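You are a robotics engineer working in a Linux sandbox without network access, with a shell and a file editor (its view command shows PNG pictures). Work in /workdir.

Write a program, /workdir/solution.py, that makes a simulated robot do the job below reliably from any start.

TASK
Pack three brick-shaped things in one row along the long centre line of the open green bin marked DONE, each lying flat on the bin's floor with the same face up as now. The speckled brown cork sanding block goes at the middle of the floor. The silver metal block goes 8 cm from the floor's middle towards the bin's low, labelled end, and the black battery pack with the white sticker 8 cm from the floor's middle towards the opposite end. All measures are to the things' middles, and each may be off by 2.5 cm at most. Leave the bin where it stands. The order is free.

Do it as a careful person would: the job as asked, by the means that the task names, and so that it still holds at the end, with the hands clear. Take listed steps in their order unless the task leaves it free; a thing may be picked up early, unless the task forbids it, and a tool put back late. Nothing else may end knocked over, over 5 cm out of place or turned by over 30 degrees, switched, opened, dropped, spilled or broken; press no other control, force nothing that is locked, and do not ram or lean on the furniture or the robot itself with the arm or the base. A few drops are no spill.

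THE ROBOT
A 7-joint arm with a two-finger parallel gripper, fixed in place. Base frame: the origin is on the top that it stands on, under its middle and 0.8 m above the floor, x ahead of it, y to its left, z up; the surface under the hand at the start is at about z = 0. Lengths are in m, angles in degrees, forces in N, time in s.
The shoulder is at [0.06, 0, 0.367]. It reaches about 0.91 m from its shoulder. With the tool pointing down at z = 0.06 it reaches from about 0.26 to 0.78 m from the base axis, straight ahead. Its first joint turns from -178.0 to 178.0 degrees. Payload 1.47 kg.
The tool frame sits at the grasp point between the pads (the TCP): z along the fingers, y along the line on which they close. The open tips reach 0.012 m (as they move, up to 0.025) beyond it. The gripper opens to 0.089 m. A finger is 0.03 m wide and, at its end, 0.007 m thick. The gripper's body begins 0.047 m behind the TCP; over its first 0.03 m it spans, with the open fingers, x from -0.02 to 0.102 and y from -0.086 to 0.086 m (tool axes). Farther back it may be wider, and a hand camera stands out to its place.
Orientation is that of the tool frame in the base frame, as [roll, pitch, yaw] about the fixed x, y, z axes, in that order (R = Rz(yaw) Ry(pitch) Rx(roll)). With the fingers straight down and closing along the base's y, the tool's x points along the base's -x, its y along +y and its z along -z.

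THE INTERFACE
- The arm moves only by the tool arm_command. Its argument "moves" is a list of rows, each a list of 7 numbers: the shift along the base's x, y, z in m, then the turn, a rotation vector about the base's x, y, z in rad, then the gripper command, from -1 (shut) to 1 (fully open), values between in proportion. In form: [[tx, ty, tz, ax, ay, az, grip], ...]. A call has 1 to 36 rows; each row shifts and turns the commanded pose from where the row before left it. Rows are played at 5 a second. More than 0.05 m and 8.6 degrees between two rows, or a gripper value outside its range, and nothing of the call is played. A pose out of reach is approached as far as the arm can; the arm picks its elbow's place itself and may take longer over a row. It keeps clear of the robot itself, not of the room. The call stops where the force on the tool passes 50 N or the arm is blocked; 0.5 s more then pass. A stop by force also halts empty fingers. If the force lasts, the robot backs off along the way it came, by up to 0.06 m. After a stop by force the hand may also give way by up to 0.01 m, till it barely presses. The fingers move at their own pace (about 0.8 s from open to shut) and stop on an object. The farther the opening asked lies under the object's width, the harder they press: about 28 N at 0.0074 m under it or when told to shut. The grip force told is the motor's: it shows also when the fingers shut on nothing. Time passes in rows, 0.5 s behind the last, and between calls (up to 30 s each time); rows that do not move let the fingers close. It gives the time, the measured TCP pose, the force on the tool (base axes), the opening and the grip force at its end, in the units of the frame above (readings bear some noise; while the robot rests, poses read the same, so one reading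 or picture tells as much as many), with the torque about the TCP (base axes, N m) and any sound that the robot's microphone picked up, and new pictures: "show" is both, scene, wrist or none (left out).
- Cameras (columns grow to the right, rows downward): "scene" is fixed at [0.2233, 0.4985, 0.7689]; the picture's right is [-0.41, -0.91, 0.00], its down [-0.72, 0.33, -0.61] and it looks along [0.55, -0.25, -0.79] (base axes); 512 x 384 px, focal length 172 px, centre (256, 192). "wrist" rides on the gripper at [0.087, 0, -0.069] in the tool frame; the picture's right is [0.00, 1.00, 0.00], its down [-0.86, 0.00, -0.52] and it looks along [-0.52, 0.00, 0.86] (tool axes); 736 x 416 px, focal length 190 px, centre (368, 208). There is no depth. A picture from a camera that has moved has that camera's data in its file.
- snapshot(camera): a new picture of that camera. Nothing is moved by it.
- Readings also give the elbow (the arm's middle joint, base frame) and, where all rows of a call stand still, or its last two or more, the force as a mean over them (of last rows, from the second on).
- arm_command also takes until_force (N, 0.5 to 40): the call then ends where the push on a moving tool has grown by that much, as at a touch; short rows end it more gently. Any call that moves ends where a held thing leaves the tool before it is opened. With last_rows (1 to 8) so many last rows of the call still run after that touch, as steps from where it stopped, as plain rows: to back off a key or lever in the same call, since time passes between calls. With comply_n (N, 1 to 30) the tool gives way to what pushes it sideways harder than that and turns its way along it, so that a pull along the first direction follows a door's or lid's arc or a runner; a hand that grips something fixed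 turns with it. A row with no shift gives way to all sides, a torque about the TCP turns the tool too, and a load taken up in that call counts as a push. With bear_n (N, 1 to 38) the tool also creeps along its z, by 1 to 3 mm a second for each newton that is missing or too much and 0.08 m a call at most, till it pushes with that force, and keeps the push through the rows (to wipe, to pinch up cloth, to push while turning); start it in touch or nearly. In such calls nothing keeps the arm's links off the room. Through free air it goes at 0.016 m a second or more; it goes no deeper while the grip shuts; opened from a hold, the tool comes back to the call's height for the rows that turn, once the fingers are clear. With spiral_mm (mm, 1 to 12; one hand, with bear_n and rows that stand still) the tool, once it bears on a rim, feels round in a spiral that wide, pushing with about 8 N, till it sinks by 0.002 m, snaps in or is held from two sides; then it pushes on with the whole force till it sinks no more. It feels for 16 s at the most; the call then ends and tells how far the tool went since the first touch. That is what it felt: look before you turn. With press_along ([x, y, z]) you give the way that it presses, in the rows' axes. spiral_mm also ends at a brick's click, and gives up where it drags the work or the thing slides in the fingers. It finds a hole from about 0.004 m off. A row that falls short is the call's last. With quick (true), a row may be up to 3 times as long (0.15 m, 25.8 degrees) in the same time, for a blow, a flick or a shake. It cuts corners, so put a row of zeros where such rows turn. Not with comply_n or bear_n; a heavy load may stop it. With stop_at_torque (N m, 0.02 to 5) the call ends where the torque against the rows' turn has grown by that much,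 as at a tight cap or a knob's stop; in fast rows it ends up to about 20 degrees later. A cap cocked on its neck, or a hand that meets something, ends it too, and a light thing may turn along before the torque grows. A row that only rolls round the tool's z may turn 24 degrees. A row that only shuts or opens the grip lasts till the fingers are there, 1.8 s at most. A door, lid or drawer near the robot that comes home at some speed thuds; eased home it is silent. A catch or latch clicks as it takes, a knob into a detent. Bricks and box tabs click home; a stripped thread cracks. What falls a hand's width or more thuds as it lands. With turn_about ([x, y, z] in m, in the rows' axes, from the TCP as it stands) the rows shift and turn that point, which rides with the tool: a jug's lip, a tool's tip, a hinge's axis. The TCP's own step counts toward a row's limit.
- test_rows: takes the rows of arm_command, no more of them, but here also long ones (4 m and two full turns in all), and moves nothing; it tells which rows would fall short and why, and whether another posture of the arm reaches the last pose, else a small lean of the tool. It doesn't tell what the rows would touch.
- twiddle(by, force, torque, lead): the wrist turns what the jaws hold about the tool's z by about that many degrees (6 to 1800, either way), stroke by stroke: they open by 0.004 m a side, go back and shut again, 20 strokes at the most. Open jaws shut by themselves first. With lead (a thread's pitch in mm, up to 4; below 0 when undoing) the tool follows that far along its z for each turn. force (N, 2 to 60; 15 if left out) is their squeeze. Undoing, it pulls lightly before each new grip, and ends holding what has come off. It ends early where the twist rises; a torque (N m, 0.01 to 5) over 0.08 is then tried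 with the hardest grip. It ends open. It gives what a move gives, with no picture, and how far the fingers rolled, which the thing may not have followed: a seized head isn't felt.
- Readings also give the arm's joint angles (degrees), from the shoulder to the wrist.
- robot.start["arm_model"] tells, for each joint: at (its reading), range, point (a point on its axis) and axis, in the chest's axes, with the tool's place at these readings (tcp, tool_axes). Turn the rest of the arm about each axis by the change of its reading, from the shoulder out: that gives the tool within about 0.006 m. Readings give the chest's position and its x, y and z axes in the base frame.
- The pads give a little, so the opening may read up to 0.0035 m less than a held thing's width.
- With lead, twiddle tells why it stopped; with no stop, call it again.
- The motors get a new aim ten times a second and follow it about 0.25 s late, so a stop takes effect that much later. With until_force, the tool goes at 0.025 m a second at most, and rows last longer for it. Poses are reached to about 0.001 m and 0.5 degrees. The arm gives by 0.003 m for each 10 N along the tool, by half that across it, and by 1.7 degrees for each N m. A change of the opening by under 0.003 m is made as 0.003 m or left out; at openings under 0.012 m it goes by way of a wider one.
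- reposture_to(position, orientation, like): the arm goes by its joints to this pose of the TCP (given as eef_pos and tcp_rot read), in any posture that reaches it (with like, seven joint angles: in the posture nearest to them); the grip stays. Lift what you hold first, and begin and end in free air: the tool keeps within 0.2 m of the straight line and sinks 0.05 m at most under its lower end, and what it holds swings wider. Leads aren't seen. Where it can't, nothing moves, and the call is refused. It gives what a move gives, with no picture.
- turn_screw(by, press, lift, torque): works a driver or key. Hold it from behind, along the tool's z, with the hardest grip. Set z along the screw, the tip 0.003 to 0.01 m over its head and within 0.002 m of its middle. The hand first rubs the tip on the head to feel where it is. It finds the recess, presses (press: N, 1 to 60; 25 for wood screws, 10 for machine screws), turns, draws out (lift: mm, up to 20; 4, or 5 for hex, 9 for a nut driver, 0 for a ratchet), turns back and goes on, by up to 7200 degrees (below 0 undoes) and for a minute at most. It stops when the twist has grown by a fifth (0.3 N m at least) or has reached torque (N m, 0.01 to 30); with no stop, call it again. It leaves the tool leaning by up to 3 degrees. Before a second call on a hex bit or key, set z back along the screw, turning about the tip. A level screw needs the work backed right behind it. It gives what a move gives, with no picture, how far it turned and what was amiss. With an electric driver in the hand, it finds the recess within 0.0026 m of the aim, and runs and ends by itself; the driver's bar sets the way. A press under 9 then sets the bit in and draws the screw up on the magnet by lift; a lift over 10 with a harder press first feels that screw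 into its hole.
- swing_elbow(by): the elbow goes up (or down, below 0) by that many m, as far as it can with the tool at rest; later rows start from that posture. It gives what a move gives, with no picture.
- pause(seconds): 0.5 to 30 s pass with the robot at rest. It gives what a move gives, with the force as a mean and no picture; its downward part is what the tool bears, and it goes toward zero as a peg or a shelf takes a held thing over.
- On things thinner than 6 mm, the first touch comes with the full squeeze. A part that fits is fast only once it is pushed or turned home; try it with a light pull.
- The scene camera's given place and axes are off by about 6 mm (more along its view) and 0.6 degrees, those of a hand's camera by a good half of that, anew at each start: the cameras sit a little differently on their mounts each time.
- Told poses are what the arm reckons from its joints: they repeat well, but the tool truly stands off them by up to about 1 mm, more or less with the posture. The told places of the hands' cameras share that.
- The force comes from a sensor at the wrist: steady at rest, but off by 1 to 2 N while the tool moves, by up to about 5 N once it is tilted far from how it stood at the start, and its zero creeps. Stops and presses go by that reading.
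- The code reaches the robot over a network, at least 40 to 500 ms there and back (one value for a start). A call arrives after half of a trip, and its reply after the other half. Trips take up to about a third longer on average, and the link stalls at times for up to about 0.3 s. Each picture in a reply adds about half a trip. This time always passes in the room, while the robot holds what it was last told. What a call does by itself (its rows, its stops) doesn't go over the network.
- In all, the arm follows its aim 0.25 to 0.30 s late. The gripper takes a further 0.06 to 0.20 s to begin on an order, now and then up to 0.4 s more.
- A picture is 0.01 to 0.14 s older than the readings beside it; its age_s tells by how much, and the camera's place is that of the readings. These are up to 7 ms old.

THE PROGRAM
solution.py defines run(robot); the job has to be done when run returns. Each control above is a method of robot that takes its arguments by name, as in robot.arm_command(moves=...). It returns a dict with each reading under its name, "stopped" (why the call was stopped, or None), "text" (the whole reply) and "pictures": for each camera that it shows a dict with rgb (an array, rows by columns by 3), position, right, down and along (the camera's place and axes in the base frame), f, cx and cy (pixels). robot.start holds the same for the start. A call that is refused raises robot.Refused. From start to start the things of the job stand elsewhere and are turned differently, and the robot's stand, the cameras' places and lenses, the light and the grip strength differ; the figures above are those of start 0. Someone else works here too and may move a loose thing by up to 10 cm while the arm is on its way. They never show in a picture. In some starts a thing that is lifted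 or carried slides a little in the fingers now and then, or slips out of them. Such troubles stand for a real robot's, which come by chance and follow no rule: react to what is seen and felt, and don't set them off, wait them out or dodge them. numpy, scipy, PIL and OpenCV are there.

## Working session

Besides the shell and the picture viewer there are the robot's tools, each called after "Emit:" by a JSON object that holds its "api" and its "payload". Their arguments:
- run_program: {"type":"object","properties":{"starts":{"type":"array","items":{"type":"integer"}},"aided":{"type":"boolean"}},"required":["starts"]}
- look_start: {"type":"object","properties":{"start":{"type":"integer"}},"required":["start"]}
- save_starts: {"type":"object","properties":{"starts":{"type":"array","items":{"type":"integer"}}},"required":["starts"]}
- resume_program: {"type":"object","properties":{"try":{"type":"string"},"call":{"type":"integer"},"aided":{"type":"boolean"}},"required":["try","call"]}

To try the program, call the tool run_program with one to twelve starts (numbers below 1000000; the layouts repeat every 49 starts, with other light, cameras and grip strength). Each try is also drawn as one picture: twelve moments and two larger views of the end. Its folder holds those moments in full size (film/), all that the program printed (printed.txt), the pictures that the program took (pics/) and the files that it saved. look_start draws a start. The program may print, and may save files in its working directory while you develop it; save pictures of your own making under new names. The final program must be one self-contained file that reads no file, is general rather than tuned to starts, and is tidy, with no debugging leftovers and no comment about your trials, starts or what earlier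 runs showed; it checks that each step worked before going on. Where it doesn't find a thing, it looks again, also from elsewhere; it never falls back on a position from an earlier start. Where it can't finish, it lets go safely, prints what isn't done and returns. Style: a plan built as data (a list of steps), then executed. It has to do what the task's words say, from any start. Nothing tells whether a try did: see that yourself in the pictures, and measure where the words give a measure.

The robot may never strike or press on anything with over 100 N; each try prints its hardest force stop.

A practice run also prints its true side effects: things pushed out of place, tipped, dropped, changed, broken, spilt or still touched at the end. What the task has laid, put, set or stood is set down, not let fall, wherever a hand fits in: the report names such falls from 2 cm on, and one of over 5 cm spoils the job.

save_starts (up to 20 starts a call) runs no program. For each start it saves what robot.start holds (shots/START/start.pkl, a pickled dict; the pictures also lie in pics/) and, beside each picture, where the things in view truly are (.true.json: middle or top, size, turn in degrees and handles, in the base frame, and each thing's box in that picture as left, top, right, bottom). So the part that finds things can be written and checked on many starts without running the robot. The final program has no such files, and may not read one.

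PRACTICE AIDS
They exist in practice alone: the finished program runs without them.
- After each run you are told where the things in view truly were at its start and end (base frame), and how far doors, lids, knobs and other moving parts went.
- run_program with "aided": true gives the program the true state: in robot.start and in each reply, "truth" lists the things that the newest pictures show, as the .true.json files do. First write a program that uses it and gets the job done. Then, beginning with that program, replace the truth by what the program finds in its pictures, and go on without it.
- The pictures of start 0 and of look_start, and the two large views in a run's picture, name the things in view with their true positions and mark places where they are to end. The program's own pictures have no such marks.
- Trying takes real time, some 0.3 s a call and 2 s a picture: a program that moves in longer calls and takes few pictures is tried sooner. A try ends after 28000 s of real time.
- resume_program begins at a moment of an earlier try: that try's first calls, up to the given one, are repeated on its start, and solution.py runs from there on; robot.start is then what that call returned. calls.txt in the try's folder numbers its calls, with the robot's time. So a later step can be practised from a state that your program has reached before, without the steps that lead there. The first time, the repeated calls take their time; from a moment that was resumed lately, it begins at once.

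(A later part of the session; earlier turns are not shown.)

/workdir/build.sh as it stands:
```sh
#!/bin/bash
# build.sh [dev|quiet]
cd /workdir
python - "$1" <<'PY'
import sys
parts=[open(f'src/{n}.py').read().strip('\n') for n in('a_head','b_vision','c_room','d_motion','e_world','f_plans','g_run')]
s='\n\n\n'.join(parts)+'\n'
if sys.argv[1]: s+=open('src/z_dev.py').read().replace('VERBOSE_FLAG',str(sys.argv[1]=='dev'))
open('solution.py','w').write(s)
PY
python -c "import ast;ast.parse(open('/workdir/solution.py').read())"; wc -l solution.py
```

```bash
cd /workdir; cat src/g_run.py src/z_dev.py; cat dv.py tp.py; ls runs
```

```text
# ---------------------------------------------------------------- doing it

ALLOWED_ERROR, AIMED_ERROR = 0.025, 0.017
MAX_ROWS = 36


class Setback(Exception):
    """A step didn't work out, so the handling has to be planned anew."""


class Arm:
    """Moves the tool through poses and keeps the latest readings."""

    def __init__(self, robot):
        self.robot, self.opening = robot, FULL_OPENING
        self.take(robot.start)

    def take(self, reply):
        self.tool = frame(*reply["eef_pos"], *reply["tcp_rot"])
        self.width, self.joints = reply["gripper_width"], np.array(reply["joint angles"])
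        return reply["stopped"]

    def rows(self, poses, stride, degrees):
        rows, grip = [], float(np.clip(2 * self.opening / FULL_OPENING - 1, -1, 1))
        for last, pose in zip([self.tool, *poses], poses):
            shift, turn = place_of(pose) - place_of(last), Rotation.from_matrix((pose @ inverse(last))[:3, :3])
            count = 1 + int(max(np.linalg.norm(shift) / stride, np.degrees(turn.magnitude()) / degrees))
            rows += [[*(shift / count).tolist(), *(turn.as_rotvec() / count).tolist(), grip]] * count
        return rows

    def reaches(self, poses):
        kept = np.unique(np.linspace(0, len(poses) - 1, MAX_ROWS).round().astype(int))
        return "fall short" not in self.robot.test_rows(moves=self.rows([poses[i] for i in kept], 4, 180))["text"]

    def move(self, poses, stride=0.04, **options):
        """Moves through the poses; returns why the arm stopped early, if it did."""
        rows = self.rows(poses, stride, 8)
        for first in range(0, len(rows), MAX_ROWS):
            stopped = self.take(self.robot.arm_command(moves=rows[first:first + MAX_ROWS], **options))
            if stopped:
                return stopped

    def swing(self, tool):
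        """Goes by the joints to this pose, with the elbow up."""
        angles = Rotation.from_matrix(tool[:3, :3]).as_euler("xyz", degrees=True)
        return self.take(self.robot.reposture_to(position=place_of(tool).tolist(), orientation=angles.tolist(),
                                                 like=posture(tool)[0].tolist()))

    def open_to(self, opening):
        if abs(opening - self.opening) > 1e-4:
            self.opening = opening
            self.move([self.tool])

    def off_posture(self, degrees):
        return np.abs(self.joints - posture(self.tool)[0])[:3].max() > degrees

    def off_pose(self, tool):
        return np.linalg.norm((self.tool - tool)[:3] * [0.05, 0.05, 0.05, 1]) > 0.005

    def picture(self, camera):
        return self.robot.snapshot(camera=camera)["pictures"][camera]


class Packer:
    """Carries out the steps; each one checks its own outcome and raises Setback if that is wrong."""

    def __init__(self, robot):
        self.robot, self.arm, self.world = robot, Arm(robot), World()
        self.held = self.grip_pose = self.grip_width = self.origin = None
        self.way_out = None  # direction and height by which the hand leaves a tight place
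        self.correction = np.eye(4)  # what the last look changed about the running plan's poses
        self.mount_error, self.finger_views = np.zeros(3), []

    def carry_out(self, steps):
        self.correction = np.eye(4)
        for action, *arguments in steps:
            getattr(self, action)(*arguments)

    # looking

    def hand_view(self, picture):
        view = View(picture, (self.arm.tool, self.arm.width))
        if len(self.finger_views) < 5 and self.held is None:
            self.finger_views.append(View(picture, view.hand))
            self.mount_error = mount_error(self.finger_views)
        view.correct(self.mount_error)
        return view

    def observe(self):
        self.arm.take(self.robot.pause(seconds=0.5))
        view = self.hand_view(self.arm.picture("wrist"))
        if self.held:
            self.check_hold(view)
        self.world.update(view, self.held)

    def survey(self):
        pictures = self.robot.start["pictures"]
        self.world.update(View(pictures["scene"]))
        self.world.update(self.hand_view(pictures["wrist"]))

    def look_at(self, spot, extent, earlier):
        arm, room = self.arm, self.world.room(without=self.held)
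        tools, costs = viewpoints(self.world, spot, extent, earlier)
        costs += room.strain(tools, arm.opening, 0.05) + turning(arm.tool, tools)
        if self.held:
            costs += room.load_strain(self.held, tools @ inverse(self.grip_pose), 0.05) + pinch(tools[:, 2, 3], 0.14, 0.17)
        elif arm.off_posture(20):
            swings = costs + room.swing_strain(arm.joints, posture(tools)[0], arm.opening)
            if swings.min() < IMPOSSIBLE:
                costs = swings
                self.swing(tools[np.argmin(costs)])
        earlier.append(tools[np.argmin(costs)])
        if costs.min() < IMPOSSIBLE:
            self.travel(earlier[-1], None if self.held else FULL_OPENING)
            self.observe()

    def locate(self, thing):
        """Looks at the thing from near; if it isn't where it was, searches the bench for it."""
        world, earlier = self.world, []
        thing.doubt = max(thing.doubt, 2 * CONFIRMED)
        world.bench.searched[:] = False
        for _ in range(16):
            if thing.pose is None:
                world.update(View(self.arm.picture("scene")), self.held)
            spot = world.next_to_search(thing, place_of(self.arm.tool)) if thing.pose is None else place_of(thing.pose)
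            if spot is None:
                break
            thing.support = 0
            self.look_at(spot, 0.3 if thing.pose is None else thing.size[0], earlier)
            if thing.doubt <= CONFIRMED:
                return
            if thing.support == 0:
                world.bench.searched |= np.linalg.norm(CHART - spot[:2], axis=-1) < 0.06
                if thing.pose is not None:
                    world.forget(thing)
        raise LookupError(f"the {thing.name} wasn't found")

    def confirm(self, thing):
        """A last look before the hand goes in; small changes correct the plan, large ones end it."""
        if thing is None:
            return
        before, grip = thing.pose, self.grip_pose
        self.observe()
        if thing.doubt > CONFIRMED or np.abs(placed(thing.pose, CORNERS * thing.size) - placed(before, CORNERS * thing.size)).max() > 0.007:
            raise Setback(f"the {thing.name} isn't where it was")
        if self.grip_pose is not grip:
            raise Setback(f"the {self.held.name} has slid in the fingers")
        self.correction = thing.pose @ inverse(before)

    def check_hold(self, view):
        """Finds how the held thing sits between the fingers."""
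        thing = self.held
        self.check_grip()
        thing.pose = self.arm.tool @ inverse(self.grip_pose)
        fitter = Fitter(thing, [view], place_of(thing.pose), [])
        freedoms = ("x", "z", "pitch") if abs(self.grip_pose[1, 1]) > 0.7 else ("y", "z", "roll")
        expected, fit = fitter.judge(thing.pose), fitter.refine(thing.pose, 0.012, freedoms)
        if fit.support > max(WELL_SUPPORTED, expected.support + 0.15) and mismatch(thing, fit.pose, thing.pose) > 0.005:
            thing.pose, self.grip_pose = fit.pose, inverse(fit.pose) @ self.arm.tool

    def check_grip(self):
        if self.held and self.arm.width < self.grip_width - 0.007:
            thing, self.held = self.held, None
            pose = self.arm.tool @ inverse(self.grip_pose)
            thing.pose, thing.doubt = frame(*self.world.resting_at(thing, place_of(pose)), yaw=yaw_of(pose)), 0.05
            raise Setback(f"the {thing.name} slipped out of the fingers")

    # moving

    def arrive(self, stopped, tool):
        self.check_grip()
        if stopped or self.arm.off_pose(tool):
            self.world.failed.append(tool)
            raise Setback(stopped or "the arm fell short")

    def swing(self, goal):
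        try:
            self.arrive(self.arm.swing(goal), goal)
        except self.robot.Refused as refusal:
            self.arrive(str(refusal), goal)

    def travel(self, goal, opening, beyond=None):
        """Goes through free air to the goal, provided that the arm also reaches the pose beyond it."""
        arm = self.arm
        if opening is not None:
            arm.opening = opening
        route = self.world.room(without=self.held).route(arm.tool, goal, max(arm.opening, arm.width), self.held, self.grip_pose)
        if route is None or not arm.reaches([*route, goal if beyond is None else beyond]):
            self.arrive("there is no way to that pose", goal if beyond is None else beyond)
        self.arrive(arm.move(route[1:]), goal)

    def advance(self, tool):
        tool = self.correction @ tool
        self.way_out = (-tool[:3, 2], self.arm.tool[2, 3])
        self.arrive(self.arm.move([backed(tool, HOVER)]) or self.arm.move([tool], until_force=5), tool)

    def grip(self, thing, width):
        self.grip_width = width
        self.arm.open_to(width - 0.015)
        if not -0.006 < self.arm.width - width < 0.008:
            raise Setback(f"the fingers didn't close squarely on the {thing.name}")

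    def lift(self, thing):
        self.held, self.origin, self.grip_pose = thing, thing.pose, inverse(thing.pose) @ self.arm.tool
        thing.set_down = False
        self.back_out()

    def slide(self, path, thing, outcome):
        path = self.correction @ np.array(path)
        thing.pose, thing.doubt = self.correction @ outcome, 0.05
        self.arrive(self.arm.move(path, until_force=14), path[-1])

    def lower(self, tool):
        """Lowers the held thing till it is felt to rest."""
        tool = self.correction @ tool
        self.way_out = (UP, self.arm.tool[2, 3])
        stopped = (self.arm.move([shifted(tool, CLEAR_OF_RIM * UP)])
                   or self.arm.move([shifted(tool, 0.01 * UP)], until_force=5)
                   or self.arm.move([shifted(tool, -0.012 * UP)], 0.002, until_force=3))
        self.check_grip()
        if not stopped or self.arm.tool[2, 3] > tool[2, 3] + 0.014:
            self.world.failed.append(tool)
            raise Setback(f"the {self.held.name} didn't come to rest where it should")
        thing, self.held = self.held, None
        pose = self.arm.tool @ inverse(self.grip_pose)
        thing.pose, thing.set_down = frame(*self.world.resting_at(thing, place_of(pose)), yaw=yaw_of(pose)), True

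    def let_go(self, opening):
        self.arm.open_to(min(opening, FULL_OPENING))
        self.back_out()

    def back_out(self):
        (direction, height), self.way_out = self.way_out, None
        goal = shifted(self.arm.tool, direction * max(height - self.arm.tool[2, 3], 0) / direction[2])
        self.arrive(self.arm.move([goal], 0.015), goal)

    def recover(self):
        """Gets the hand out of a tight place after a setback."""
        if self.way_out is not None:
            if self.held is None and 0 < self.arm.opening < self.arm.width - 0.002:
                self.arm.open_to(min(self.arm.width + RELEASE, FULL_OPENING))
            self.back_out()

    # the job

    def is_packed(self, thing, error=AIMED_ERROR):
        return thing.set_down and thing is not self.held and self.world.slot_error(thing) < error

    def next_plan(self, thing):
        world = self.world
        if world.bin.doubt > CONFIRMED:
            self.locate(world.bin)
        if self.held:
            planner, hold = Planner(world, self.held, self.arm.tool), (self.grip_pose, self.grip_width)
            plan = planner.deliver(*hold, *planner.slots(), world.bin)
            return plan if plan.steps else planner.put_aside(*hold, self.origin)
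        self.locate(thing)
        if self.is_packed(thing) or world.bin.doubt > CONFIRMED:
            return Plan(0)
        return Planner(world, thing, self.arm.tool).next_handling()

    def pack(self, thing):
        """Plans and carries out handlings till the thing is seen in its place, or nothing more can be tried."""
        for _ in range(12):
            try:
                self.recover()
                plan = self.next_plan(thing)
                if self.is_packed(thing) or plan.cost == np.inf:
                    return
                self.carry_out(plan.steps)
            except Setback as setback:
                print(f"Packing the {thing.name}: {setback}; planning anew.")
            except LookupError as missing:
                print(f"Packing the {thing.name}: {missing}.")
                return

    def pack_what_is_left(self):
        for thing in self.world.bricks:
            if not self.is_packed(thing):
                self.pack(thing)

    def report(self):
        undone = [thing.name for thing in self.world.bricks if not self.is_packed(thing, ALLOWED_ERROR)]
        print("Not done: " + ", ".join(f"the {name} isn't in its place" for name in undone) + "." if undone
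              else "All three things lie in their places in the bin.")


def run(robot):
    packer = Packer(robot)
    cork, silver, battery = packer.world.bricks
    packer.carry_out([("survey",), ("pack", cork), ("pack", silver), ("pack", battery), ("pack_what_is_left",), ("report",)])


# ======== DEV LOGGING (not part of the final program) ========
import time as _time
np.set_printoptions(suppress=True, precision=3, linewidth=200)
_NAMES = {'cork sanding block': ('sanding block', 0), 'silver block': ('hinge block', 0), 'battery pack': ('battery pack', 90), 'bin': ('parts bin', 90)}
_S = {'truth': {}, 't': 0, 'n': 0}
_VERBOSE = VERBOSE_FLAG
import builtins as _b
def print(*a, **k):
    with open('log.txt', 'a') as f: _b.print(*a, file=f)
    if str(a[0]).startswith(('Not done', 'CRASH')): _b.print(*a)
_run = run
def run(robot):
    import traceback
    try: _run(robot)
    except Exception:
        print(traceback.format_exc()); print('CRASH', traceback.format_exc()[-200:])


def _wrap_method(cls, name, before=None, after=None):
    old = getattr(cls, name)
    def new(self, *a, **k):
        if before: before(self, *a, **k)
        r = old(self, *a, **k)
        if after: after(self, r, *a, **k)
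        return r
    setattr(cls, name, new)


def _pic(self, camera):
    r = self.robot.snapshot(camera=camera)
    _S['truth'] = {t['name']: t for t in r.get('truth', [])}
    _S['n'] += 1
    import json
    with open('views.jsonl', 'a') as f: f.write(json.dumps({'n': _S['n'], 'cam': camera, 'tool': self.tool.tolist(), 'w': self.width, 'truth': _S['truth'], 'pos': list(map(float, r['pictures'][camera]['position'])), 'held': bool(self.opening < self.width - 0.003)}) + '\n')
    return r['pictures'][camera]
Arm.picture = _pic


def _take(self, r, reply):
    _S['t'] = reply['time_s']; _S['reply'] = reply
    if reply['stopped']: print('      stop:', reply['stopped'][:70], reply['eef_pos'], 'F', reply['force'], 'w', reply['gripper_width'])
_wrap_method(Arm, 'take', after=_take)


def _upd(self, r, view, held=None):
    o = '    pic%d %s' % (_S['n'], 'W' if view.hand else 'S')
    for th in self.things:
        n, dy = _NAMES[th.name]
        if th.pose is None: o += ' | %s --' % th.name[:3]; continue
        o += ' | %s d%.0f s%.2f' % (th.name[:3], min(th.doubt * 1000, 99), th.support)
        if n in _S['truth']:
            T = _S['truth'][n]; e = (place_of(th.pose) - T['centre']) * 1000
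            o += ' e(%.0f,%.0f%s)%.0f' % (e[0], e[1], '' if th.is_bin else ',%.0f' % e[2], wrap(yaw_of(th.pose) - T['yaw'] - dy, 360 if th.is_bin else 180))
            if T['tilt'] > 1: o += ' TILT%.0f' % T['tilt']
        elif not _S['truth']: o += ' (%.3f,%.3f)' % tuple(place_of(th.pose)[:2])
    if _VERBOSE: print(o)
_wrap_method(World, 'update', after=_upd)
_wrap_method(Packer, 'travel', after=lambda s, r, g, *a: _VERBOSE and print('  t%.0f at' % _S['t'], np.round(to_polar(g), 2), 'dq', np.round(s.arm.joints - posture(s.arm.tool)[0]), 'mount', np.round(s.mount_error * 1000, 1)))
_wrap_method(Packer, 'grip', after=lambda s, r, th, w: _VERBOSE and print('  grip w %.4f of %.3f' % (s.arm.width, w), _S['reply']['finger_force'], 'F', _S['reply']['force']))
_wrap_method(Packer, 'next_plan', after=lambda s, p, th: print('t%.0f PLAN' % _S['t'], th.name[:6], '%.1f' % p.cost, {'lift': 'pick', 'let_go': 'deliver' if s.held else 'drag', 'back_out': 'push'}[p.steps[-1][0]] if p.steps else 'err %.4f' % s.world.slot_error(th), np.round(to_polar(p.steps[2][1]), 2) if p.steps else ''))
_wrap_method(Arm, 'reaches', after=lambda s, r, poses: r or print('      test_rows:', s.robot.test_rows(moves=s.rows([poses[i] for i in np.unique(np.linspace(0, len(poses) - 1, MAX_ROWS).round().astype(int))], 4, 180))['text'][:300], len(poses)))
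# dev: load the program's code and run pictures
import sys,time,glob,json,re
from common import load,truth,pic
exec(''.join(open(f'src/{n}.py').read() for n in('a_head','b_vision','c_room','d_motion','e_world','f_plans')))
np.set_printoptions(suppress=True,precision=3,linewidth=200)
names={'cork sanding block':('sanding block',0),'silver block':('hinge block',0),'battery pack':('battery pack',90),'bin':('parts bin',90)}
def wrist_files(run): return sorted((f[:-4] for f in glob.glob(f'runs/{run}/pics/*_wrist.png')),key=lambda f:int(f.split('/')[-1].split('_')[0]))
def tool_of(c):
    y=c['right'];a=np.radians(31.15);z=c['along']*np.cos(a)-c['down']*np.sin(a);x=np.cross(y,z)
    t=np.eye(4);t[:3,:3]=np.stack([x,y,z],1);t[:3,3]=c['position']-t[:3,:3]@[.0866,0,-.0685];return t
def wview(f,w=.089,m=(0,0,0)):
    c=pic(f);v=View(c,(tool_of(c),w));v.correct(np.array(m)/1000);v.rgb=c['rgb'];return v
def overlay(v,th,pose,col=(255,0,255),im=None,k=2):
    if im is None: im=cv2.resize(v.rgb[:,:,::-1],None,fx=k,fy=k,interpolation=cv2.INTER_CUBIC)
    for o in th.outlines:
        P=placed(pose,o.points);e=v.eye-P
        c=(dot(turned(pose,o.first),e)>0)!=(dot(turned(pose,o.second),e)>0)
        for p in v.project(P[c]): cv2.circle(im,tuple(((p+.5)*k*16-8).astype(int)),24,col,-1,cv2.LINE_AA,4)
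    return im
# offline planner test with true poses
import sys,time
from common import load,truth
exec(''.join(open(f'src/{n}.py').read() for n in('a_head','b_vision','c_room','d_motion','e_world','f_plans')))
np.set_printoptions(suppress=True,precision=3,linewidth=200)
names={'cork sanding block':('sanding block',0),'silver block':('hinge block',0),'battery pack':('battery pack',90),'bin':('parts bin',90)}
def world(s):
    d=load(s);T=truth(s);W=World()
    tool=frame(*d['eef_pos'],*d['tcp_rot'])
    for v in(View(d['pictures']['scene']),View(d['pictures']['wrist'],(tool,d['gripper_width']))): W.update(v)
    for th in W.things:
        n,dy=names[th.name]
        if n in T: th.pose=frame(*T[n]['centre'][:2],0 if th.is_bin else th.size[2]/2,yaw=T[n]['yaw']+dy);th.doubt=.003
    W.bench.note_clutter(W.boxes())
    return W,tool
if __name__=='__main__':
  for s in map(int,sys.argv[1:]):
    W,tool=world(s)
    for th in W.bricks:
        if th.pose is None or W.bin.pose is None: print(s,th.name,'unknown');continue
        for k in range(5):
            t0=time.time();P=Planner(W,th,tool);p=P.next_handling()
            if not p.steps: print(s,th.name,'NO PLAN');break
            kind=p.steps[-1][0];t=p.steps[2][1]
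            o='%2d %-7s %-8s cost %5.1f at R%.2f polar %s %.1fs'%(s,th.name[:7],{'lift':'pick','let_go':'drag','back_out':'push'}[kind],p.cost,polar_place(place_of(th.pose))[1],np.round(to_polar(t)[[1,3,4,5]],2),time.time()-t0)
            if kind=='lift':
                grip=inverse(th.pose)@t;w=p.steps[3][2];q=P.deliver(grip,w,*P.slots());g=q.steps[2][1]
                r=P.room.route(backed(t,HOVER),q.steps[0][1],w,th,grip)
                th.pose=g@inverse(grip);print(o,'w',w,'slot',np.round((inverse(W.bin.pose)@th.pose)[:2,3],3),round(yaw_of(inverse(W.bin.pose)@th.pose)),'c %.1f'%q.cost,'route',None if r is None else len(r));break
            new=[x for x in p.steps if x[0]=='slide'][0][3];print(o,'move',np.round(place_of(new)-place_of(th.pose),3)[:2],round(wrap(yaw_of(new)-yaw_of(th.pose))));th.pose=new
004_start0
005_start20
006_start20
007_start8
008_start1
009_start13
009_start2
009_start24
009_start3
009_start5
009_start9
```

```bash
cd /workdir; ./build.sh dev; cat common.py m2.py
```

```text
1405 solution.py
import pickle,json,numpy as np,cv2
def load(s): return pickle.load(open(f'shots/{s}/start.pkl','rb'))
def truth(s):
    T={}
    for c in('scene','wrist'):
        for th in json.load(open(f'shots/{s}/pics/000_{c}.true.json'))['things']: T[th['name']]=th
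    return T
def proj(c,P):
    d=np.asarray(P,float)-np.asarray(c['position'])
    z=d@np.asarray(c['along'])
    return np.stack([c['cx']+c['f']*(d@np.asarray(c['right']))/z,c['cy']+c['f']*(d@np.asarray(c['down']))/z],-1),z
def ortho(c,z,x0,x1,y0,y1,res):
    xs=np.arange(x1,x0,-res);ys=np.arange(y1,y0,-res)
    X,Y=np.meshgrid(xs,ys,indexing='ij')
    uv,d=proj(c,np.stack([X,Y,X*0+z],-1)); uv[d<=0]=-10
    return cv2.remap(c['rgb'],uv[...,0].astype('f4')-.5,uv[...,1].astype('f4')-.5,cv2.INTER_LINEAR)
def pic(path):
    c=json.load(open(path+'.json'));c={k:np.array(v) if isinstance(v,list) else v for k,v in c.items()}
    c['rgb']=cv2.imread(path+'.png')[:,:,::-1].copy();return c
def back(c,u,v,z):
    r=c['along']+c['right']*(u-c['cx'])/c['f']+c['down']*(v-c['cy'])/c['f']
    return c['position']+r*(z-c['position'][2])/r[2]
def draw(im,c,segs,k=1,col=(255,0,255)):
    for a,b in segs:
        P=np.linspace(a,b,30);uv,z=proj(c,P)
        for i in range(29):
            if z[i]>.01 and z[i+1]>.01: cv2.line(im,tuple((uv[i]*k*16).astype(int)),tuple((uv[i+1]*k*16).astype(int)),col,1,cv2.LINE_AA,4)
def Rz(a): c,s=np.cos(a),np.sin(a);return np.array([[c,-s,0],[s,c,0],[0,0,1]])
def boxsegs(c,size,yaw):
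    V=np.array([[x,y,z] for x in(-.5,.5) for y in(-.5,.5) for z in(-.5,.5)])*size@Rz(np.radians(yaw)).T+c
    return [(V[i],V[j]) for i in range(8) for j in range(i) if bin(i^j).count('1')==1]
import sys,cv2,numpy as np
n=int(sys.argv[2]); ims=[cv2.imread(f) for f in sys.argv[3:]]
H=max(i.shape[0] for i in ims);W=max(i.shape[1] for i in ims)
out=[]
for f,i in zip(sys.argv[3:],ims):
    c=np.zeros((H,W,3),'u1');c[:i.shape[0],:i.shape[1]]=i;cv2.putText(c,f.split('/')[-1][:-4],(5,20),0,0.6,(0,255,255),2);out.append(c)
while len(out)%n: out.append(out[0]*0)
cv2.imwrite(sys.argv[1],np.vstack([np.hstack(out[i:i+n]) for i in range(0,len(out),n)]))
```

Emit:
{"api": "run_program", "payload": {"starts": [2,3,5,9,13,24], "aided": true}}

```text
start 2: the program ran to its end; ended at 580 s after 484 calls; force stops 0; side effects: block is still touched; picture: runs/010_start2/film.png
truly, at the start (base frame, m): sanding block middle [0.68, 0.059, 0.015], turned 90.0 degrees; riveted parts bin top [0.41, 0.272, 0.004], turned 71.0 degrees; hinge block middle [0.65, 0.245, 0.011], turned 0.0 degrees; battery pack middle [0.096, 0.276, 0.023], turned -22.0 degrees; parts bin middle [0.41, 0.272, 0.045], turned 71.0 degrees
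truly, at the end (base frame, m): sanding block middle [0.413, 0.272, 0.019], turned 72.0 degrees; riveted parts bin top [0.41, 0.272, 0.004], turned 71.0 degrees; hinge block middle [0.483, 0.247, 0.134], turned -19.0 degrees; battery pack middle [0.096, 0.276, 0.023], turned -22.0 degrees; parts bin middle [0.41, 0.272, 0.045], turned 71.0 degrees; upholstery bench first drawer middle [0.47, 0.213, -0.124], slid to 0.011 (shut 0.0, open 0.331)
truly, parts that move: upholstery bench first drawer slides from 0 (shut) to 331 (open) mm: 11 at the start, 11 to 11 on the way, 11 at the end
Not done: the cork sanding block isn't in its place, the silver block isn't in its place, the battery pack isn't in its place.

start 3: the program ran to its end; ended at 402 s after 357 calls; force stops 0; side effects: none; picture: runs/010_start3/film.png
truly, at the start (base frame, m): sanding block middle [0.328, 0.081, 0.015], turned -90.0 degrees; riveted parts bin top [0.517, -0.024, 0.004], turned -86.0 degrees; hinge block middle [0.223, -0.158, 0.011], turned 180.0 degrees; battery pack middle [0.558, -0.275, 0.023], turned 132.0 degrees; parts bin middle [0.517, -0.024, 0.045], turned -86.0 degrees; air cell middle [0.43, 0.198, 0.017]; air cell middle [0.63, 0.198, 0.017]; air cell middle [0.23, 0.198, 0.017]; upholstery bench first drawer middle [0.33, -0.213, -0.124], slid to 0.011 (shut 0.0, open 0.331)
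truly, at the end (base frame, m): sanding block middle [0.514, -0.025, 0.019], turned -86.0 degrees; riveted parts bin top [0.517, -0.024, 0.004], turned -86.0 degrees; hinge block middle [0.437, -0.027, 0.015], turned -176.0 degrees; battery pack middle [0.558, -0.275, 0.023], turned 132.0 degrees; parts bin middle [0.517, -0.024, 0.045], turned -86.0 degrees; upholstery bench first drawer middle [0.33, -0.213, -0.124], slid to 0.011 (shut 0.0, open 0.331)
truly, parts that move: upholstery bench first drawer slides from 0 (shut) to 331 (open) mm: 11 at the start, 11 to 11 on the way, 11 at the end
Not done: the battery pack isn't in its place.

start 5: the program ran to its end; ended at 747 s after 413 calls; force stops 0; side effects: block is still touched; picture: runs/010_start5/film.png
truly, at the start (base frame, m): sanding block middle [0.787, 0.09, 0.015], turned 90.0 degrees; riveted parts bin top [0.392, 0.075, 0.004], turned 109.0 degrees; hinge block middle [0.673, 0.241, 0.011], turned 0.0 degrees; battery pack middle [0.007, 0.272, 0.023], turned 126.0 degrees; parts bin middle [0.392, 0.075, 0.045], turned 109.0 degrees; air cell middle [0.37, -0.198, 0.017]; air cell middle [0.57, -0.198, 0.017]; air cell middle [0.171, -0.198, 0.017]; air cell middle [0.77, -0.198, 0.017]
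truly, at the end (base frame, m): sanding block middle [0.393, 0.077, 0.019], turned 108.0 degrees; riveted parts bin top [0.392, 0.075, 0.004], turned 109.0 degrees; hinge block middle [0.464, 0.1, 0.133], turned -71.0 degrees; battery pack middle [0.007, 0.272, 0.023], turned 126.0 degrees; parts bin middle [0.392, 0.075, 0.045], turned 109.0 degrees; upholstery bench first drawer middle [0.47, 0.213, -0.124], slid to 0.011 (shut 0.0, open 0.331); air cell middle [0.37, -0.198, 0.017]; air cell middle [0.57, -0.198, 0.017]; air cell middle [0.171, -0.198, 0.017]; air cell middle [0.77, -0.198, 0.017]
truly, parts that move: upholstery bench first drawer slides from 0 (shut) to 331 (open) mm: 11 at the start, 11 to 11 on the way, 11 at the end
Not done: the cork sanding block isn't in its place, the silver block isn't in its place, the battery pack isn't in its place.

start 9: the program ran to its end; ended at 272 s after 265 calls; force stops 0; side effects: none; picture: runs/010_start9/film.png
truly, at the start (base frame, m): sanding block middle [0.547, -0.512, 0.015], turned 45.0 degrees; riveted parts bin top [0.369, -0.209, 0.004], turned -118.0 degrees; hinge block middle [0.597, -0.391, 0.011], turned -45.0 degrees; battery pack middle [0.294, 0.161, 0.023], turned -89.0 degrees; parts bin middle [0.369, -0.209, 0.045], turned -118.0 degrees; air cell middle [0.122, -0.402, 0.017]; upholstery bench first drawer middle [0.483, -0.182, -0.124], slid to 0.011 (shut 0.0, open 0.331)
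truly, at the end (base frame, m): battery pack middle [0.294, 0.161, 0.023], turned -89.0 degrees; polishing cloth middle [0.004, 0.333, 0.001], its own corners [[0.13, 0.308, 0.001], [0.032, 0.455, 0.001], [-0.117, 0.358, 0.001], [-0.019, 0.21, 0.001]], 100% lying open; parts bin middle [0.369, -0.209, 0.045], turned -118.0 degrees
truly, parts that move: upholstery bench first drawer slides from 0 (shut) to 331 (open) mm: 11 at the start, 11 to 11 on the way, 11 at the end
Not done: the battery pack isn't in its place.

start 13: the program ran to its end; ended at 871 s after 588 calls; force stops 0; side effects: block was dropped, not set down; hinge block was let fall 11 cm into its place; picture: runs/010_start13/film.png
truly, at the start (base frame, m): sanding block middle [0.613, -0.314, 0.015], turned 45.0 degrees; riveted parts bin top [0.334, -0.329, 0.004], turned 140.0 degrees; hinge block middle [0.572, -0.169, 0.011], turned -45.0 degrees; battery pack middle [0.288, 0.061, 0.023], turned -27.0 degrees; parts bin middle [0.334, -0.329, 0.045], turned 140.0 degrees; upholstery bench first drawer middle [0.483, -0.182, -0.124], slid to 0.011 (shut 0.0, open 0.331)
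truly, at the end (base frame, m): battery pack middle [0.324, 0.053, 0.023], turned -29.0 degrees; upholstery bench first drawer middle [0.483, -0.182, -0.124], slid to 0.011 (shut 0.0, open 0.331); parts bin middle [0.333, -0.33, 0.045], turned 140.0 degrees; polishing cloth middle [0.004, 0.333, 0.001], its own corners [[0.13, 0.308, 0.001], [0.032, 0.455, 0.001], [-0.117, 0.358, 0.001], [-0.019, 0.21, 0.001]], 100% lying open
truly, parts that move: upholstery bench first drawer slides from 0 (shut) to 331 (open) mm: 11 at the start, 11 to 11 on the way, 11 at the end
Not done: the cork sanding block isn't in its place, the silver block isn't in its place, the battery pack isn't in its place.

start 24: the program ran to its end; ended at 726 s after 425 calls; force stops 0; side effects: block tipped; block was dropped, not set down; hinge block was let fall 7 cm into its place; picture: runs/010_start24/film.png
truly, at the start (base frame, m): sanding block middle [0.444, -0.373, 0.015], turned 45.0 degrees; riveted parts bin top [0.405, -0.143, 0.004], turned -50.0 degrees; hinge block middle [0.585, -0.191, 0.011], turned -45.0 degrees; battery pack middle [0.301, 0.117, 0.023], turned 172.0 degrees; parts bin middle [0.405, -0.143, 0.045], turned -50.0 degrees; air cell middle [0.122, -0.402, 0.017]; upholstery bench first drawer middle [0.483, -0.182, -0.124], slid to 0.011 (shut 0.0, open 0.331); air cell middle [0.263, -0.543, 0.017]
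truly, at the end (base frame, m): sanding block middle [0.459, -0.081, 0.019], turned 131.0 degrees; riveted parts bin top [0.405, -0.143, 0.004], turned -50.0 degrees; battery pack middle [0.339, 0.066, 0.023], turned 167.0 degrees; parts bin middle [0.405, -0.143, 0.045], turned -50.0 degrees; upholstery bench first drawer middle [0.483, -0.182, -0.124], slid to 0.011 (shut 0.0, open 0.331); polishing cloth middle [0.004, 0.333, 0.001], its own corners [[0.13, 0.308, 0.001], [0.032, 0.455, 0.001], [-0.117, 0.358, 0.001], [-0.019, 0.21, 0.001]], 100% lying open
truly, parts that move: upholstery bench first drawer slides from 0 (shut) to 331 (open) mm: 11 at the start, 11 to 11 on the way, 11 at the end; upholstery bench second drawer slides from 0 (shut) to 331 (open) mm: 0 at the start, 0 to 0 on the way, 0 at the end
Not done: the cork sanding block isn't in its place, the silver block isn't in its place, the battery pack isn't in its place.
```

```bash
cd /workdir; cut -c1-210 runs/010_start2/log.txt | head -90
```

```text
    pic0 S | bin d19 s0.70 (0.403,0.267) | cor d21 s0.69 (0.677,0.049) | sil d20 s0.79 (0.648,0.236) | bat d18 s0.52 (0.089,0.269)
    pic0 W | bin d6 s0.64 (0.408,0.268) | cor d6 s0.71 (0.678,0.059) | sil d6 s0.56 (0.647,0.245) | bat d18 s0.52 (0.089,0.269)
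  t7 at [ 5.49  0.58  0.15 15.    0.    0.  ] dq [-1.  0.  1. -0. -1. -0.  0.] mount [ 2.  -0.  -3.8]
    pic1 W | bin d6 s0.64 e(-2,-4)0 | cor d3 s0.82 e(0,0,0)-0 | sil d4 s0.73 e(1,-2,0)-1 | bat d18 s0.52 e(-7,-7,-1)-1
t8 PLAN cork s 0.2 pick [ 5.23  0.62  0.03  0.92  9.96 84.69]
  t15 at [ 4.12  0.62  0.1   0.73  9.97 85.82] dq [-18.   3.  22.   0. -22.  -1.  11.] mount [ 1.3  1.2 -2.8]
    pic2 W | bin d6 s0.64 e(-2,-4)0 | cor d16 s0.00 e(81,-10,0)2 | sil d4 s0.73 e(1,-2,0)-1 | bat d18 s0.52 e(-7,-7,-1)-1
Packing the cork sanding block: the cork sanding block isn't where it was; planning anew.
  t21 at [ 5.25  0.58  0.15 15.    0.05 27.2 ] dq [-1.  0.  1. -0. -1.  0.  1.] mount [ 0.8  1.  -2.8]
    pic3 W | bin d6 s0.64 e(-2,-4)0 | cor d4 s0.75 e(1,0,0)0 | sil d4 s0.66 e(0,-2,0)-1 | bat d18 s0.52 e(-7,-7,-1)-1
t22 PLAN cork s 0.2 pick [ 7.02  0.54  0.03  1.52  9.89 81.23]
  t28 at [ 5.75  0.54  0.1   1.3   9.92 82.52] dq [-18.   2.  19.   0. -16.  -1.   9.] mount [ 0.8  1.  -3. ]
    pic4 W | bin d6 s0.64 e(-2,-4)0 | cor d3 s0.75 e(-1,1,0)-0 | sil d4 s0.66 e(0,-2,0)-1 | bat d18 s0.52 e(-7,-7,-1)-1
  grip w 0.0619 of 0.062 21.4 F [-0.3, 0.0, 0.3]
t38 PLAN cork s 0.0 deliver [37.48  0.44  0.03  8.4   5.63 33.05]
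  t42 at [37.48  0.44  0.15  8.4   5.63 33.05] dq [-27.   1.  26.   0.  -5.  -1.   3.] mount [ 1.   1.  -3.3]
    pic5 W | bin d5 s0.60 e(1,-2)1 | cor d3 s0.75 e(-1,-3,-8)0 | sil d4 s0.57 e(-3,1,0)0 | bat d18 s0.52 e(-7,-7,-1)-1
Packing the cork sanding block: the cork sanding block has slid in the fingers; planning anew.
t43 PLAN cork s 0.0 deliver [37.61  0.44  0.04  9.13  6.24 33.55]
  t45 at [37.61  0.44  0.16  9.13  6.24 33.55] dq [-27.   1.  27.   0.  -5.  -1.   3.] mount [ 1.   1.  -3.3]
    pic6 W | bin d5 s0.60 e(1,-2)1 | cor d3 s0.75 e(-1,-2,-8)-0 | sil d4 s0.56 e(-2,0,0)1 | bat d18 s0.52 e(-7,-7,-1)-1
      stop: stopped in row 11: the force on the tool changed by as much as was ask [0.4125, 0.27, 0.0359] F [0.4, -0.4, 0.6] w 0.0619
  t65 at [37.1   0.4   0.15 15.    0.08 27.29] dq [-2.  0.  2. -0. -0. -0.  0.] mount [ 1.   1.  -3.3]
    pic7 W | bin d16 s0.00 e(1,-2)1 | cor d3 s0.79 e(-1,-0,0)-0 | sil d4 s0.56 e(-2,0,0)1 | bat d18 s0.52 e(-7,-7,-1)-1
t66 PLAN cork s 0.0 err inf 
  t69 at [39.54  0.48  0.24  0.   -0.   24.99] dq [-3. -0.  4.  0. -1. -0.  0.] mount [ 1.   1.  -3.3]
    pic8 W | bin d5 s0.62 e(-0,1)1 | cor d4 s0.67 e(-2,-5,0)-0 | sil d16 s0.00 e(-2,0,0)1 | bat d18 s0.52 e(-7,-7,-1)-1
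  t74 at [37.22  0.4   0.15 15.    0.    0.  ] dq [-2.  0.  2.  0. -0. -0.  0.] mount [ 1.   1.  -3.3]
    pic9 W | bin d16 s0.00 e(-0,1)1 | cor d3 s0.78 e(-0,-1,0)-0 | sil d16 s0.48 e(-3,-2,0)-2 | bat d18 s0.52 e(-7,-7,-1)-1
t75 PLAN cork s 0.0 err inf 
  t78 at [37.95  0.48  0.24  0.   -0.    0.  ] dq [-3.  0.  3.  0. -1. -0.  0.] mount [ 1.   1.  -3.3]
    pic10 W | bin d4 s0.63 e(0,1)1 | cor d4 s0.64 e(-1,-3,0)-0 | sil d5 s0.56 e(-1,0,0)1 | bat d18 s0.52 e(-7,-7,-1)-1
  t83 at [37.36  0.4   0.15 15.    0.   -0.  ] dq [-3.  0.  3. -0. -0.  0.  0.] mount [ 1.   1.  -3.3]
    pic11 W | bin d16 s0.00 e(0,1)1 | cor d3 s0.79 e(-0,-1,0)-0 | sil d5 s0.56 e(-1,0,0)1 | bat d18 s0.52 e(-7,-7,-1)-1
t84 PLAN cork s 0.0 err inf 
  t88 at [37.92  0.48  0.24 -0.   -0.   -0.  ] dq [-4.  0.  4.  0. -1. -0.  1.] mount [ 1.   1.  -3.3]
    pic12 W | bin d4 s0.66 e(0,1)0 | cor d4 s0.64 e(-1,-4,0)-1 | sil d16 s0.00 e(-1,0,0)1 | bat d18 s0.52 e(-7,-7,-1)-1
  t92 at [37.32  0.4   0.15 15.    0.    0.  ] dq [-4.  0.  4.  0. -1. -0.  1.] mount [ 1.   1.  -3.3]
    pic13 W | bin d16 s0.00 e(0,1)0 | cor d3 s0.79 e(0,-1,0)-0 | sil d16 s0.52 e(-2,-1,0)-2 | bat d18 s0.52 e(-7,-7,-1)-1
t93 PLAN cork s 0.0 err inf 
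  t97 at [37.92  0.48  0.24 -0.   -0.   -0.  ] dq [-5. -0.  5.  0. -1. -0.  1.] mount [ 1.   1.  -3.3]
    pic14 W | bin d4 s0.66 e(0,1)0 | cor d4 s0.64 e(-1,-4,0)-1 | sil d4 s0.55 e(-1,0,0)0 | bat d18 s0.52 e(-7,-7,-1)-1
  t102 at [37.28  0.4   0.15 15.    0.   -0.  ] dq [-5.  0.  5.  0. -1. -0.  1.] mount [ 1.   1.  -3.3]
    pic15 W | bin d16 s0.00 e(0,1)0 | cor d3 s0.78 e(-0,-1,0)-0 | sil d4 s0.55 e(-1,0,0)0 | bat d18 s0.52 e(-7,-7,-1)-1
t103 PLAN cork s 0.0 err inf 
  t106 at [37.92  0.48  0.24 -0.   -0.   -0.  ] dq [ 1.  0. -1. -0.  0.  0. -0.] mount [ 1.   1.  -3.3]
    pic16 W | bin d5 s0.65 e(0,1)0 | cor d4 s0.63 e(-1,-4,0)-1 | sil d5 s0.56 e(-1,0,0)0 | bat d18 s0.52 e(-7,-7,-1)-1
  t110 at [37.27  0.4   0.15 15.    0.   -0.  ] dq [ 1.  0. -1.  0. -1. -0.  1.] mount [ 1.   1.  -3.3]
    pic17 W | bin d16 s0.00 e(0,1)0 | cor d3 s0.79 e(-0,-1,0)-0 | sil d5 s0.56 e(-1,0,0)0 | bat d18 s0.52 e(-7,-7,-1)-1
t112 PLAN cork s 0.0 err inf 
  t115 at [37.91  0.48  0.24  0.   -0.    0.  ] dq [ 0.  0. -0. -0.  0.  0. -0.] mount [ 1.   1.  -3.3]
    pic18 W | bin d5 s0.63 e(0,1)1 | cor d4 s0.64 e(-1,-4,0)-1 | sil d16 s0.00 e(-1,0,0)0 | bat d18 s0.52 e(-7,-7,-1)-1
  t120 at [37.25  0.4   0.15 15.    0.   -0.  ] dq [ 0.  0. -0. -0. -0.  0.  0.] mount [ 1.   1.  -3.3]
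    pic19 W | bin d16 s0.00 e(0,1)1 | cor d3 s0.79 e(-0,-1,0)-0 | sil d16 s0.50 e(-2,-1,0)-1 | bat d18 s0.52 e(-7,-7,-1)-1
t121 PLAN cork s 0.0 err inf 
  t124 at [37.9   0.48  0.24 -0.   -0.   -0.  ] dq [-1.  0.  0.  0. -0. -0.  0.] mount [ 1.   1.  -3.3]
    pic20 W | bin d5 s0.64 e(0,1)1 | cor d4 s0.64 e(-1,-4,0)-1 | sil d5 s0.56 e(-1,1,0)0 | bat d18 s0.52 e(-7,-7,-1)-1
  t129 at [37.3   0.4   0.15 15.    0.    0.  ] dq [-1.  0.  1. -0.  0. -0. -0.] mount [ 1.   1.  -3.3]
    pic21 W | bin d16 s0.00 e(0,1)1 | cor d3 s0.79 e(-0,-1,0)-0 | sil d5 s0.56 e(-1,1,0)0 | bat d18 s0.52 e(-7,-7,-1)-1
t130 PLAN cork s 0.0 err inf 
  t133 at [37.92  0.48  0.24  0.   -0.   -0.  ] dq [-2.  0.  2. -0. -0. -0.  0.] mount [ 1.   1.  -3.3]
    pic22 W | bin d4 s0.67 e(0,1)0 | cor d4 s0.64 e(-1,-4,0)-1 | sil d16 s0.00 e(-1,1,0)0 | bat d18 s0.52 e(-7,-7,-1)-1
  t138 at [22.64  0.59  0.11 15.    0.   -0.  ] dq [ 4.  0. -4. -0.  6.  0. -4.] mount [ 1.   1.  -3.3]
    pic23 W | bin d4 s0.67 e(0,1)0 | cor d4 s0.64 e(-1,-4,0)-1 | sil d3 s0.63 e(1,1,0)0 | bat d18 s0.52 e(-7,-7,-1)-1
t140 PLAN silver 0.4 pick [ 22.63   0.64   0.03  -0.    -0.   -22.17]
  t144 at [ 22.63   0.64   0.1   -0.    -0.   -22.17] dq [ 7.  1. -9. -0.  9.  0. -5.] mount [ 1.   1.  -3.3]
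    pic24 W | bin d4 s0.67 e(0,1)0 | cor d4 s0.64 e(-1,-4,0)-1 | sil d3 s0.70 e(-0,-0,0)0 | bat d18 s0.52 e(-7,-7,-1)-1
  grip w 0.0452 of 0.045 20.7 F [0.0, -0.4, 1.0]
t154 PLAN silver 0.3 deliver [ 30.09   0.49   0.04   0.14  -0.01 -48.87]
  t156 at [ 30.09   0.49   0.16   0.14  -0.01 -48.87] dq [ 16.   1. -16.  -0.   9.   0.  -6.] mount [ 1.   1.  -3.3]
    pic25 W | bin d16 s0.00 e(0,1)0 | cor d4 s0.64 e(-1,-4,0)-1 | sil d3 s0.70 e(-0,0,0)0 | bat d18 s0.52 e(-7,-7,-1)-1
Packing the silver block: the bin isn't where it was; planning anew.
  t160 at [ 32.6    0.39   0.24  14.94   1.39 -75.81] dq [ 15.  -1. -16.  -0.  -9.   0.   7.] mount [ 1.   1.  -3.3]
    pic26 W | bin d6 s0.65 e(-1,-0)1 | cor d6 s0.69 e(1,3,0)0 | sil d3 s0.70 e(0,-0,0)1 TILT15 | bat d18 s0.52 e(-7,-7,-1)-1
t162 PLAN silver 0.3 deliver [ 30.06   0.49   0.04   0.14  -0.01 -48.36]
  t165 at [ 30.06   0.49   0.16   0.14  -0.01 -48.36] dq [ 17.   1. -17.  -0.   9.   0.  -7.] mount [ 1.   1.  -3.3]
    pic27 W | bin d16 s0.00 e(-1,-0)1 | cor d6 s0.69 e(1,3,0)0 | sil d3 s0.70 e(-0,-1,0)-0 | bat d18 s0.52 e(-7,-7,-1)-1
Packing the silver block: the bin isn't where it was; planning anew.
  t169 at [ 32.51   0.39   0.24  14.94   1.39 -75.79] dq [ 16.  -1. -17.  -0. -10.   0.   7.] mount [ 1.   1.  -3.3]
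    pic28 W | bin d6 s0.66 e(-0,-0)1 | cor d6 s0.69 e(1,3,0)0 | sil d3 s0.70 e(-0,-0,-0)0 TILT15 | bat d18 s0.52 e(-7,-7,-1)-1
t170 PLAN silver 0.3 deliver [ 29.99   0.49   0.04   0.14  -0.01 -48.49]
  t174 at [ 29.99   0.49   0.16   0.14  -0.01 -48.49] dq [ 18.   1. -18.  -0.  10.   0.  -7.] mount [ 1.   1.  -3.3]
    pic29 W | bin d16 s0.00 e(-0,-0)1 | cor d6 s0.69 e(1,3,0)0 | sil d3 s0.70 e(-0,0,-0)1 | bat d18 s0.52 e(-7,-7,-1)-1
Packing the silver block: the bin isn't where it was; planning anew.
  t178 at [ 32.45   0.39   0.24  14.94   1.39 -75.79] dq [ 20.  -1. -21.  -0. -12.   0.   9.] mount [ 1.   1.  -3.3]
    pic30 W | bin d6 s0.63 e(-0,0)0 | cor d6 s0.69 e(1,3,0)1 | sil d3 s0.70 e(-0,-0,-0)-0 TILT15 | bat d18 s0.52 e(-7,-7,-1)-1
t179 PLAN silver 0.3 deliver [ 30.01   0.49   0.04   0.14  -0.01 -48.65]
  t182 at [ 30.01   0.49   0.16   0.14  -0.01 -48.65] dq [ 21.   1. -21.  -0.  12.   1.  -9.] mount [ 1.   1.  -3.3]
    pic31 W | bin d16 s0.00 e(-0,0)0 | cor d6 s0.69 e(1,3,0)1 | sil d3 s0.70 e(-0,0,0)0 | bat d18 s0.52 e(-7,-7,-1)-1
Packing the silver block: the bin isn't where it was; planning anew.
```

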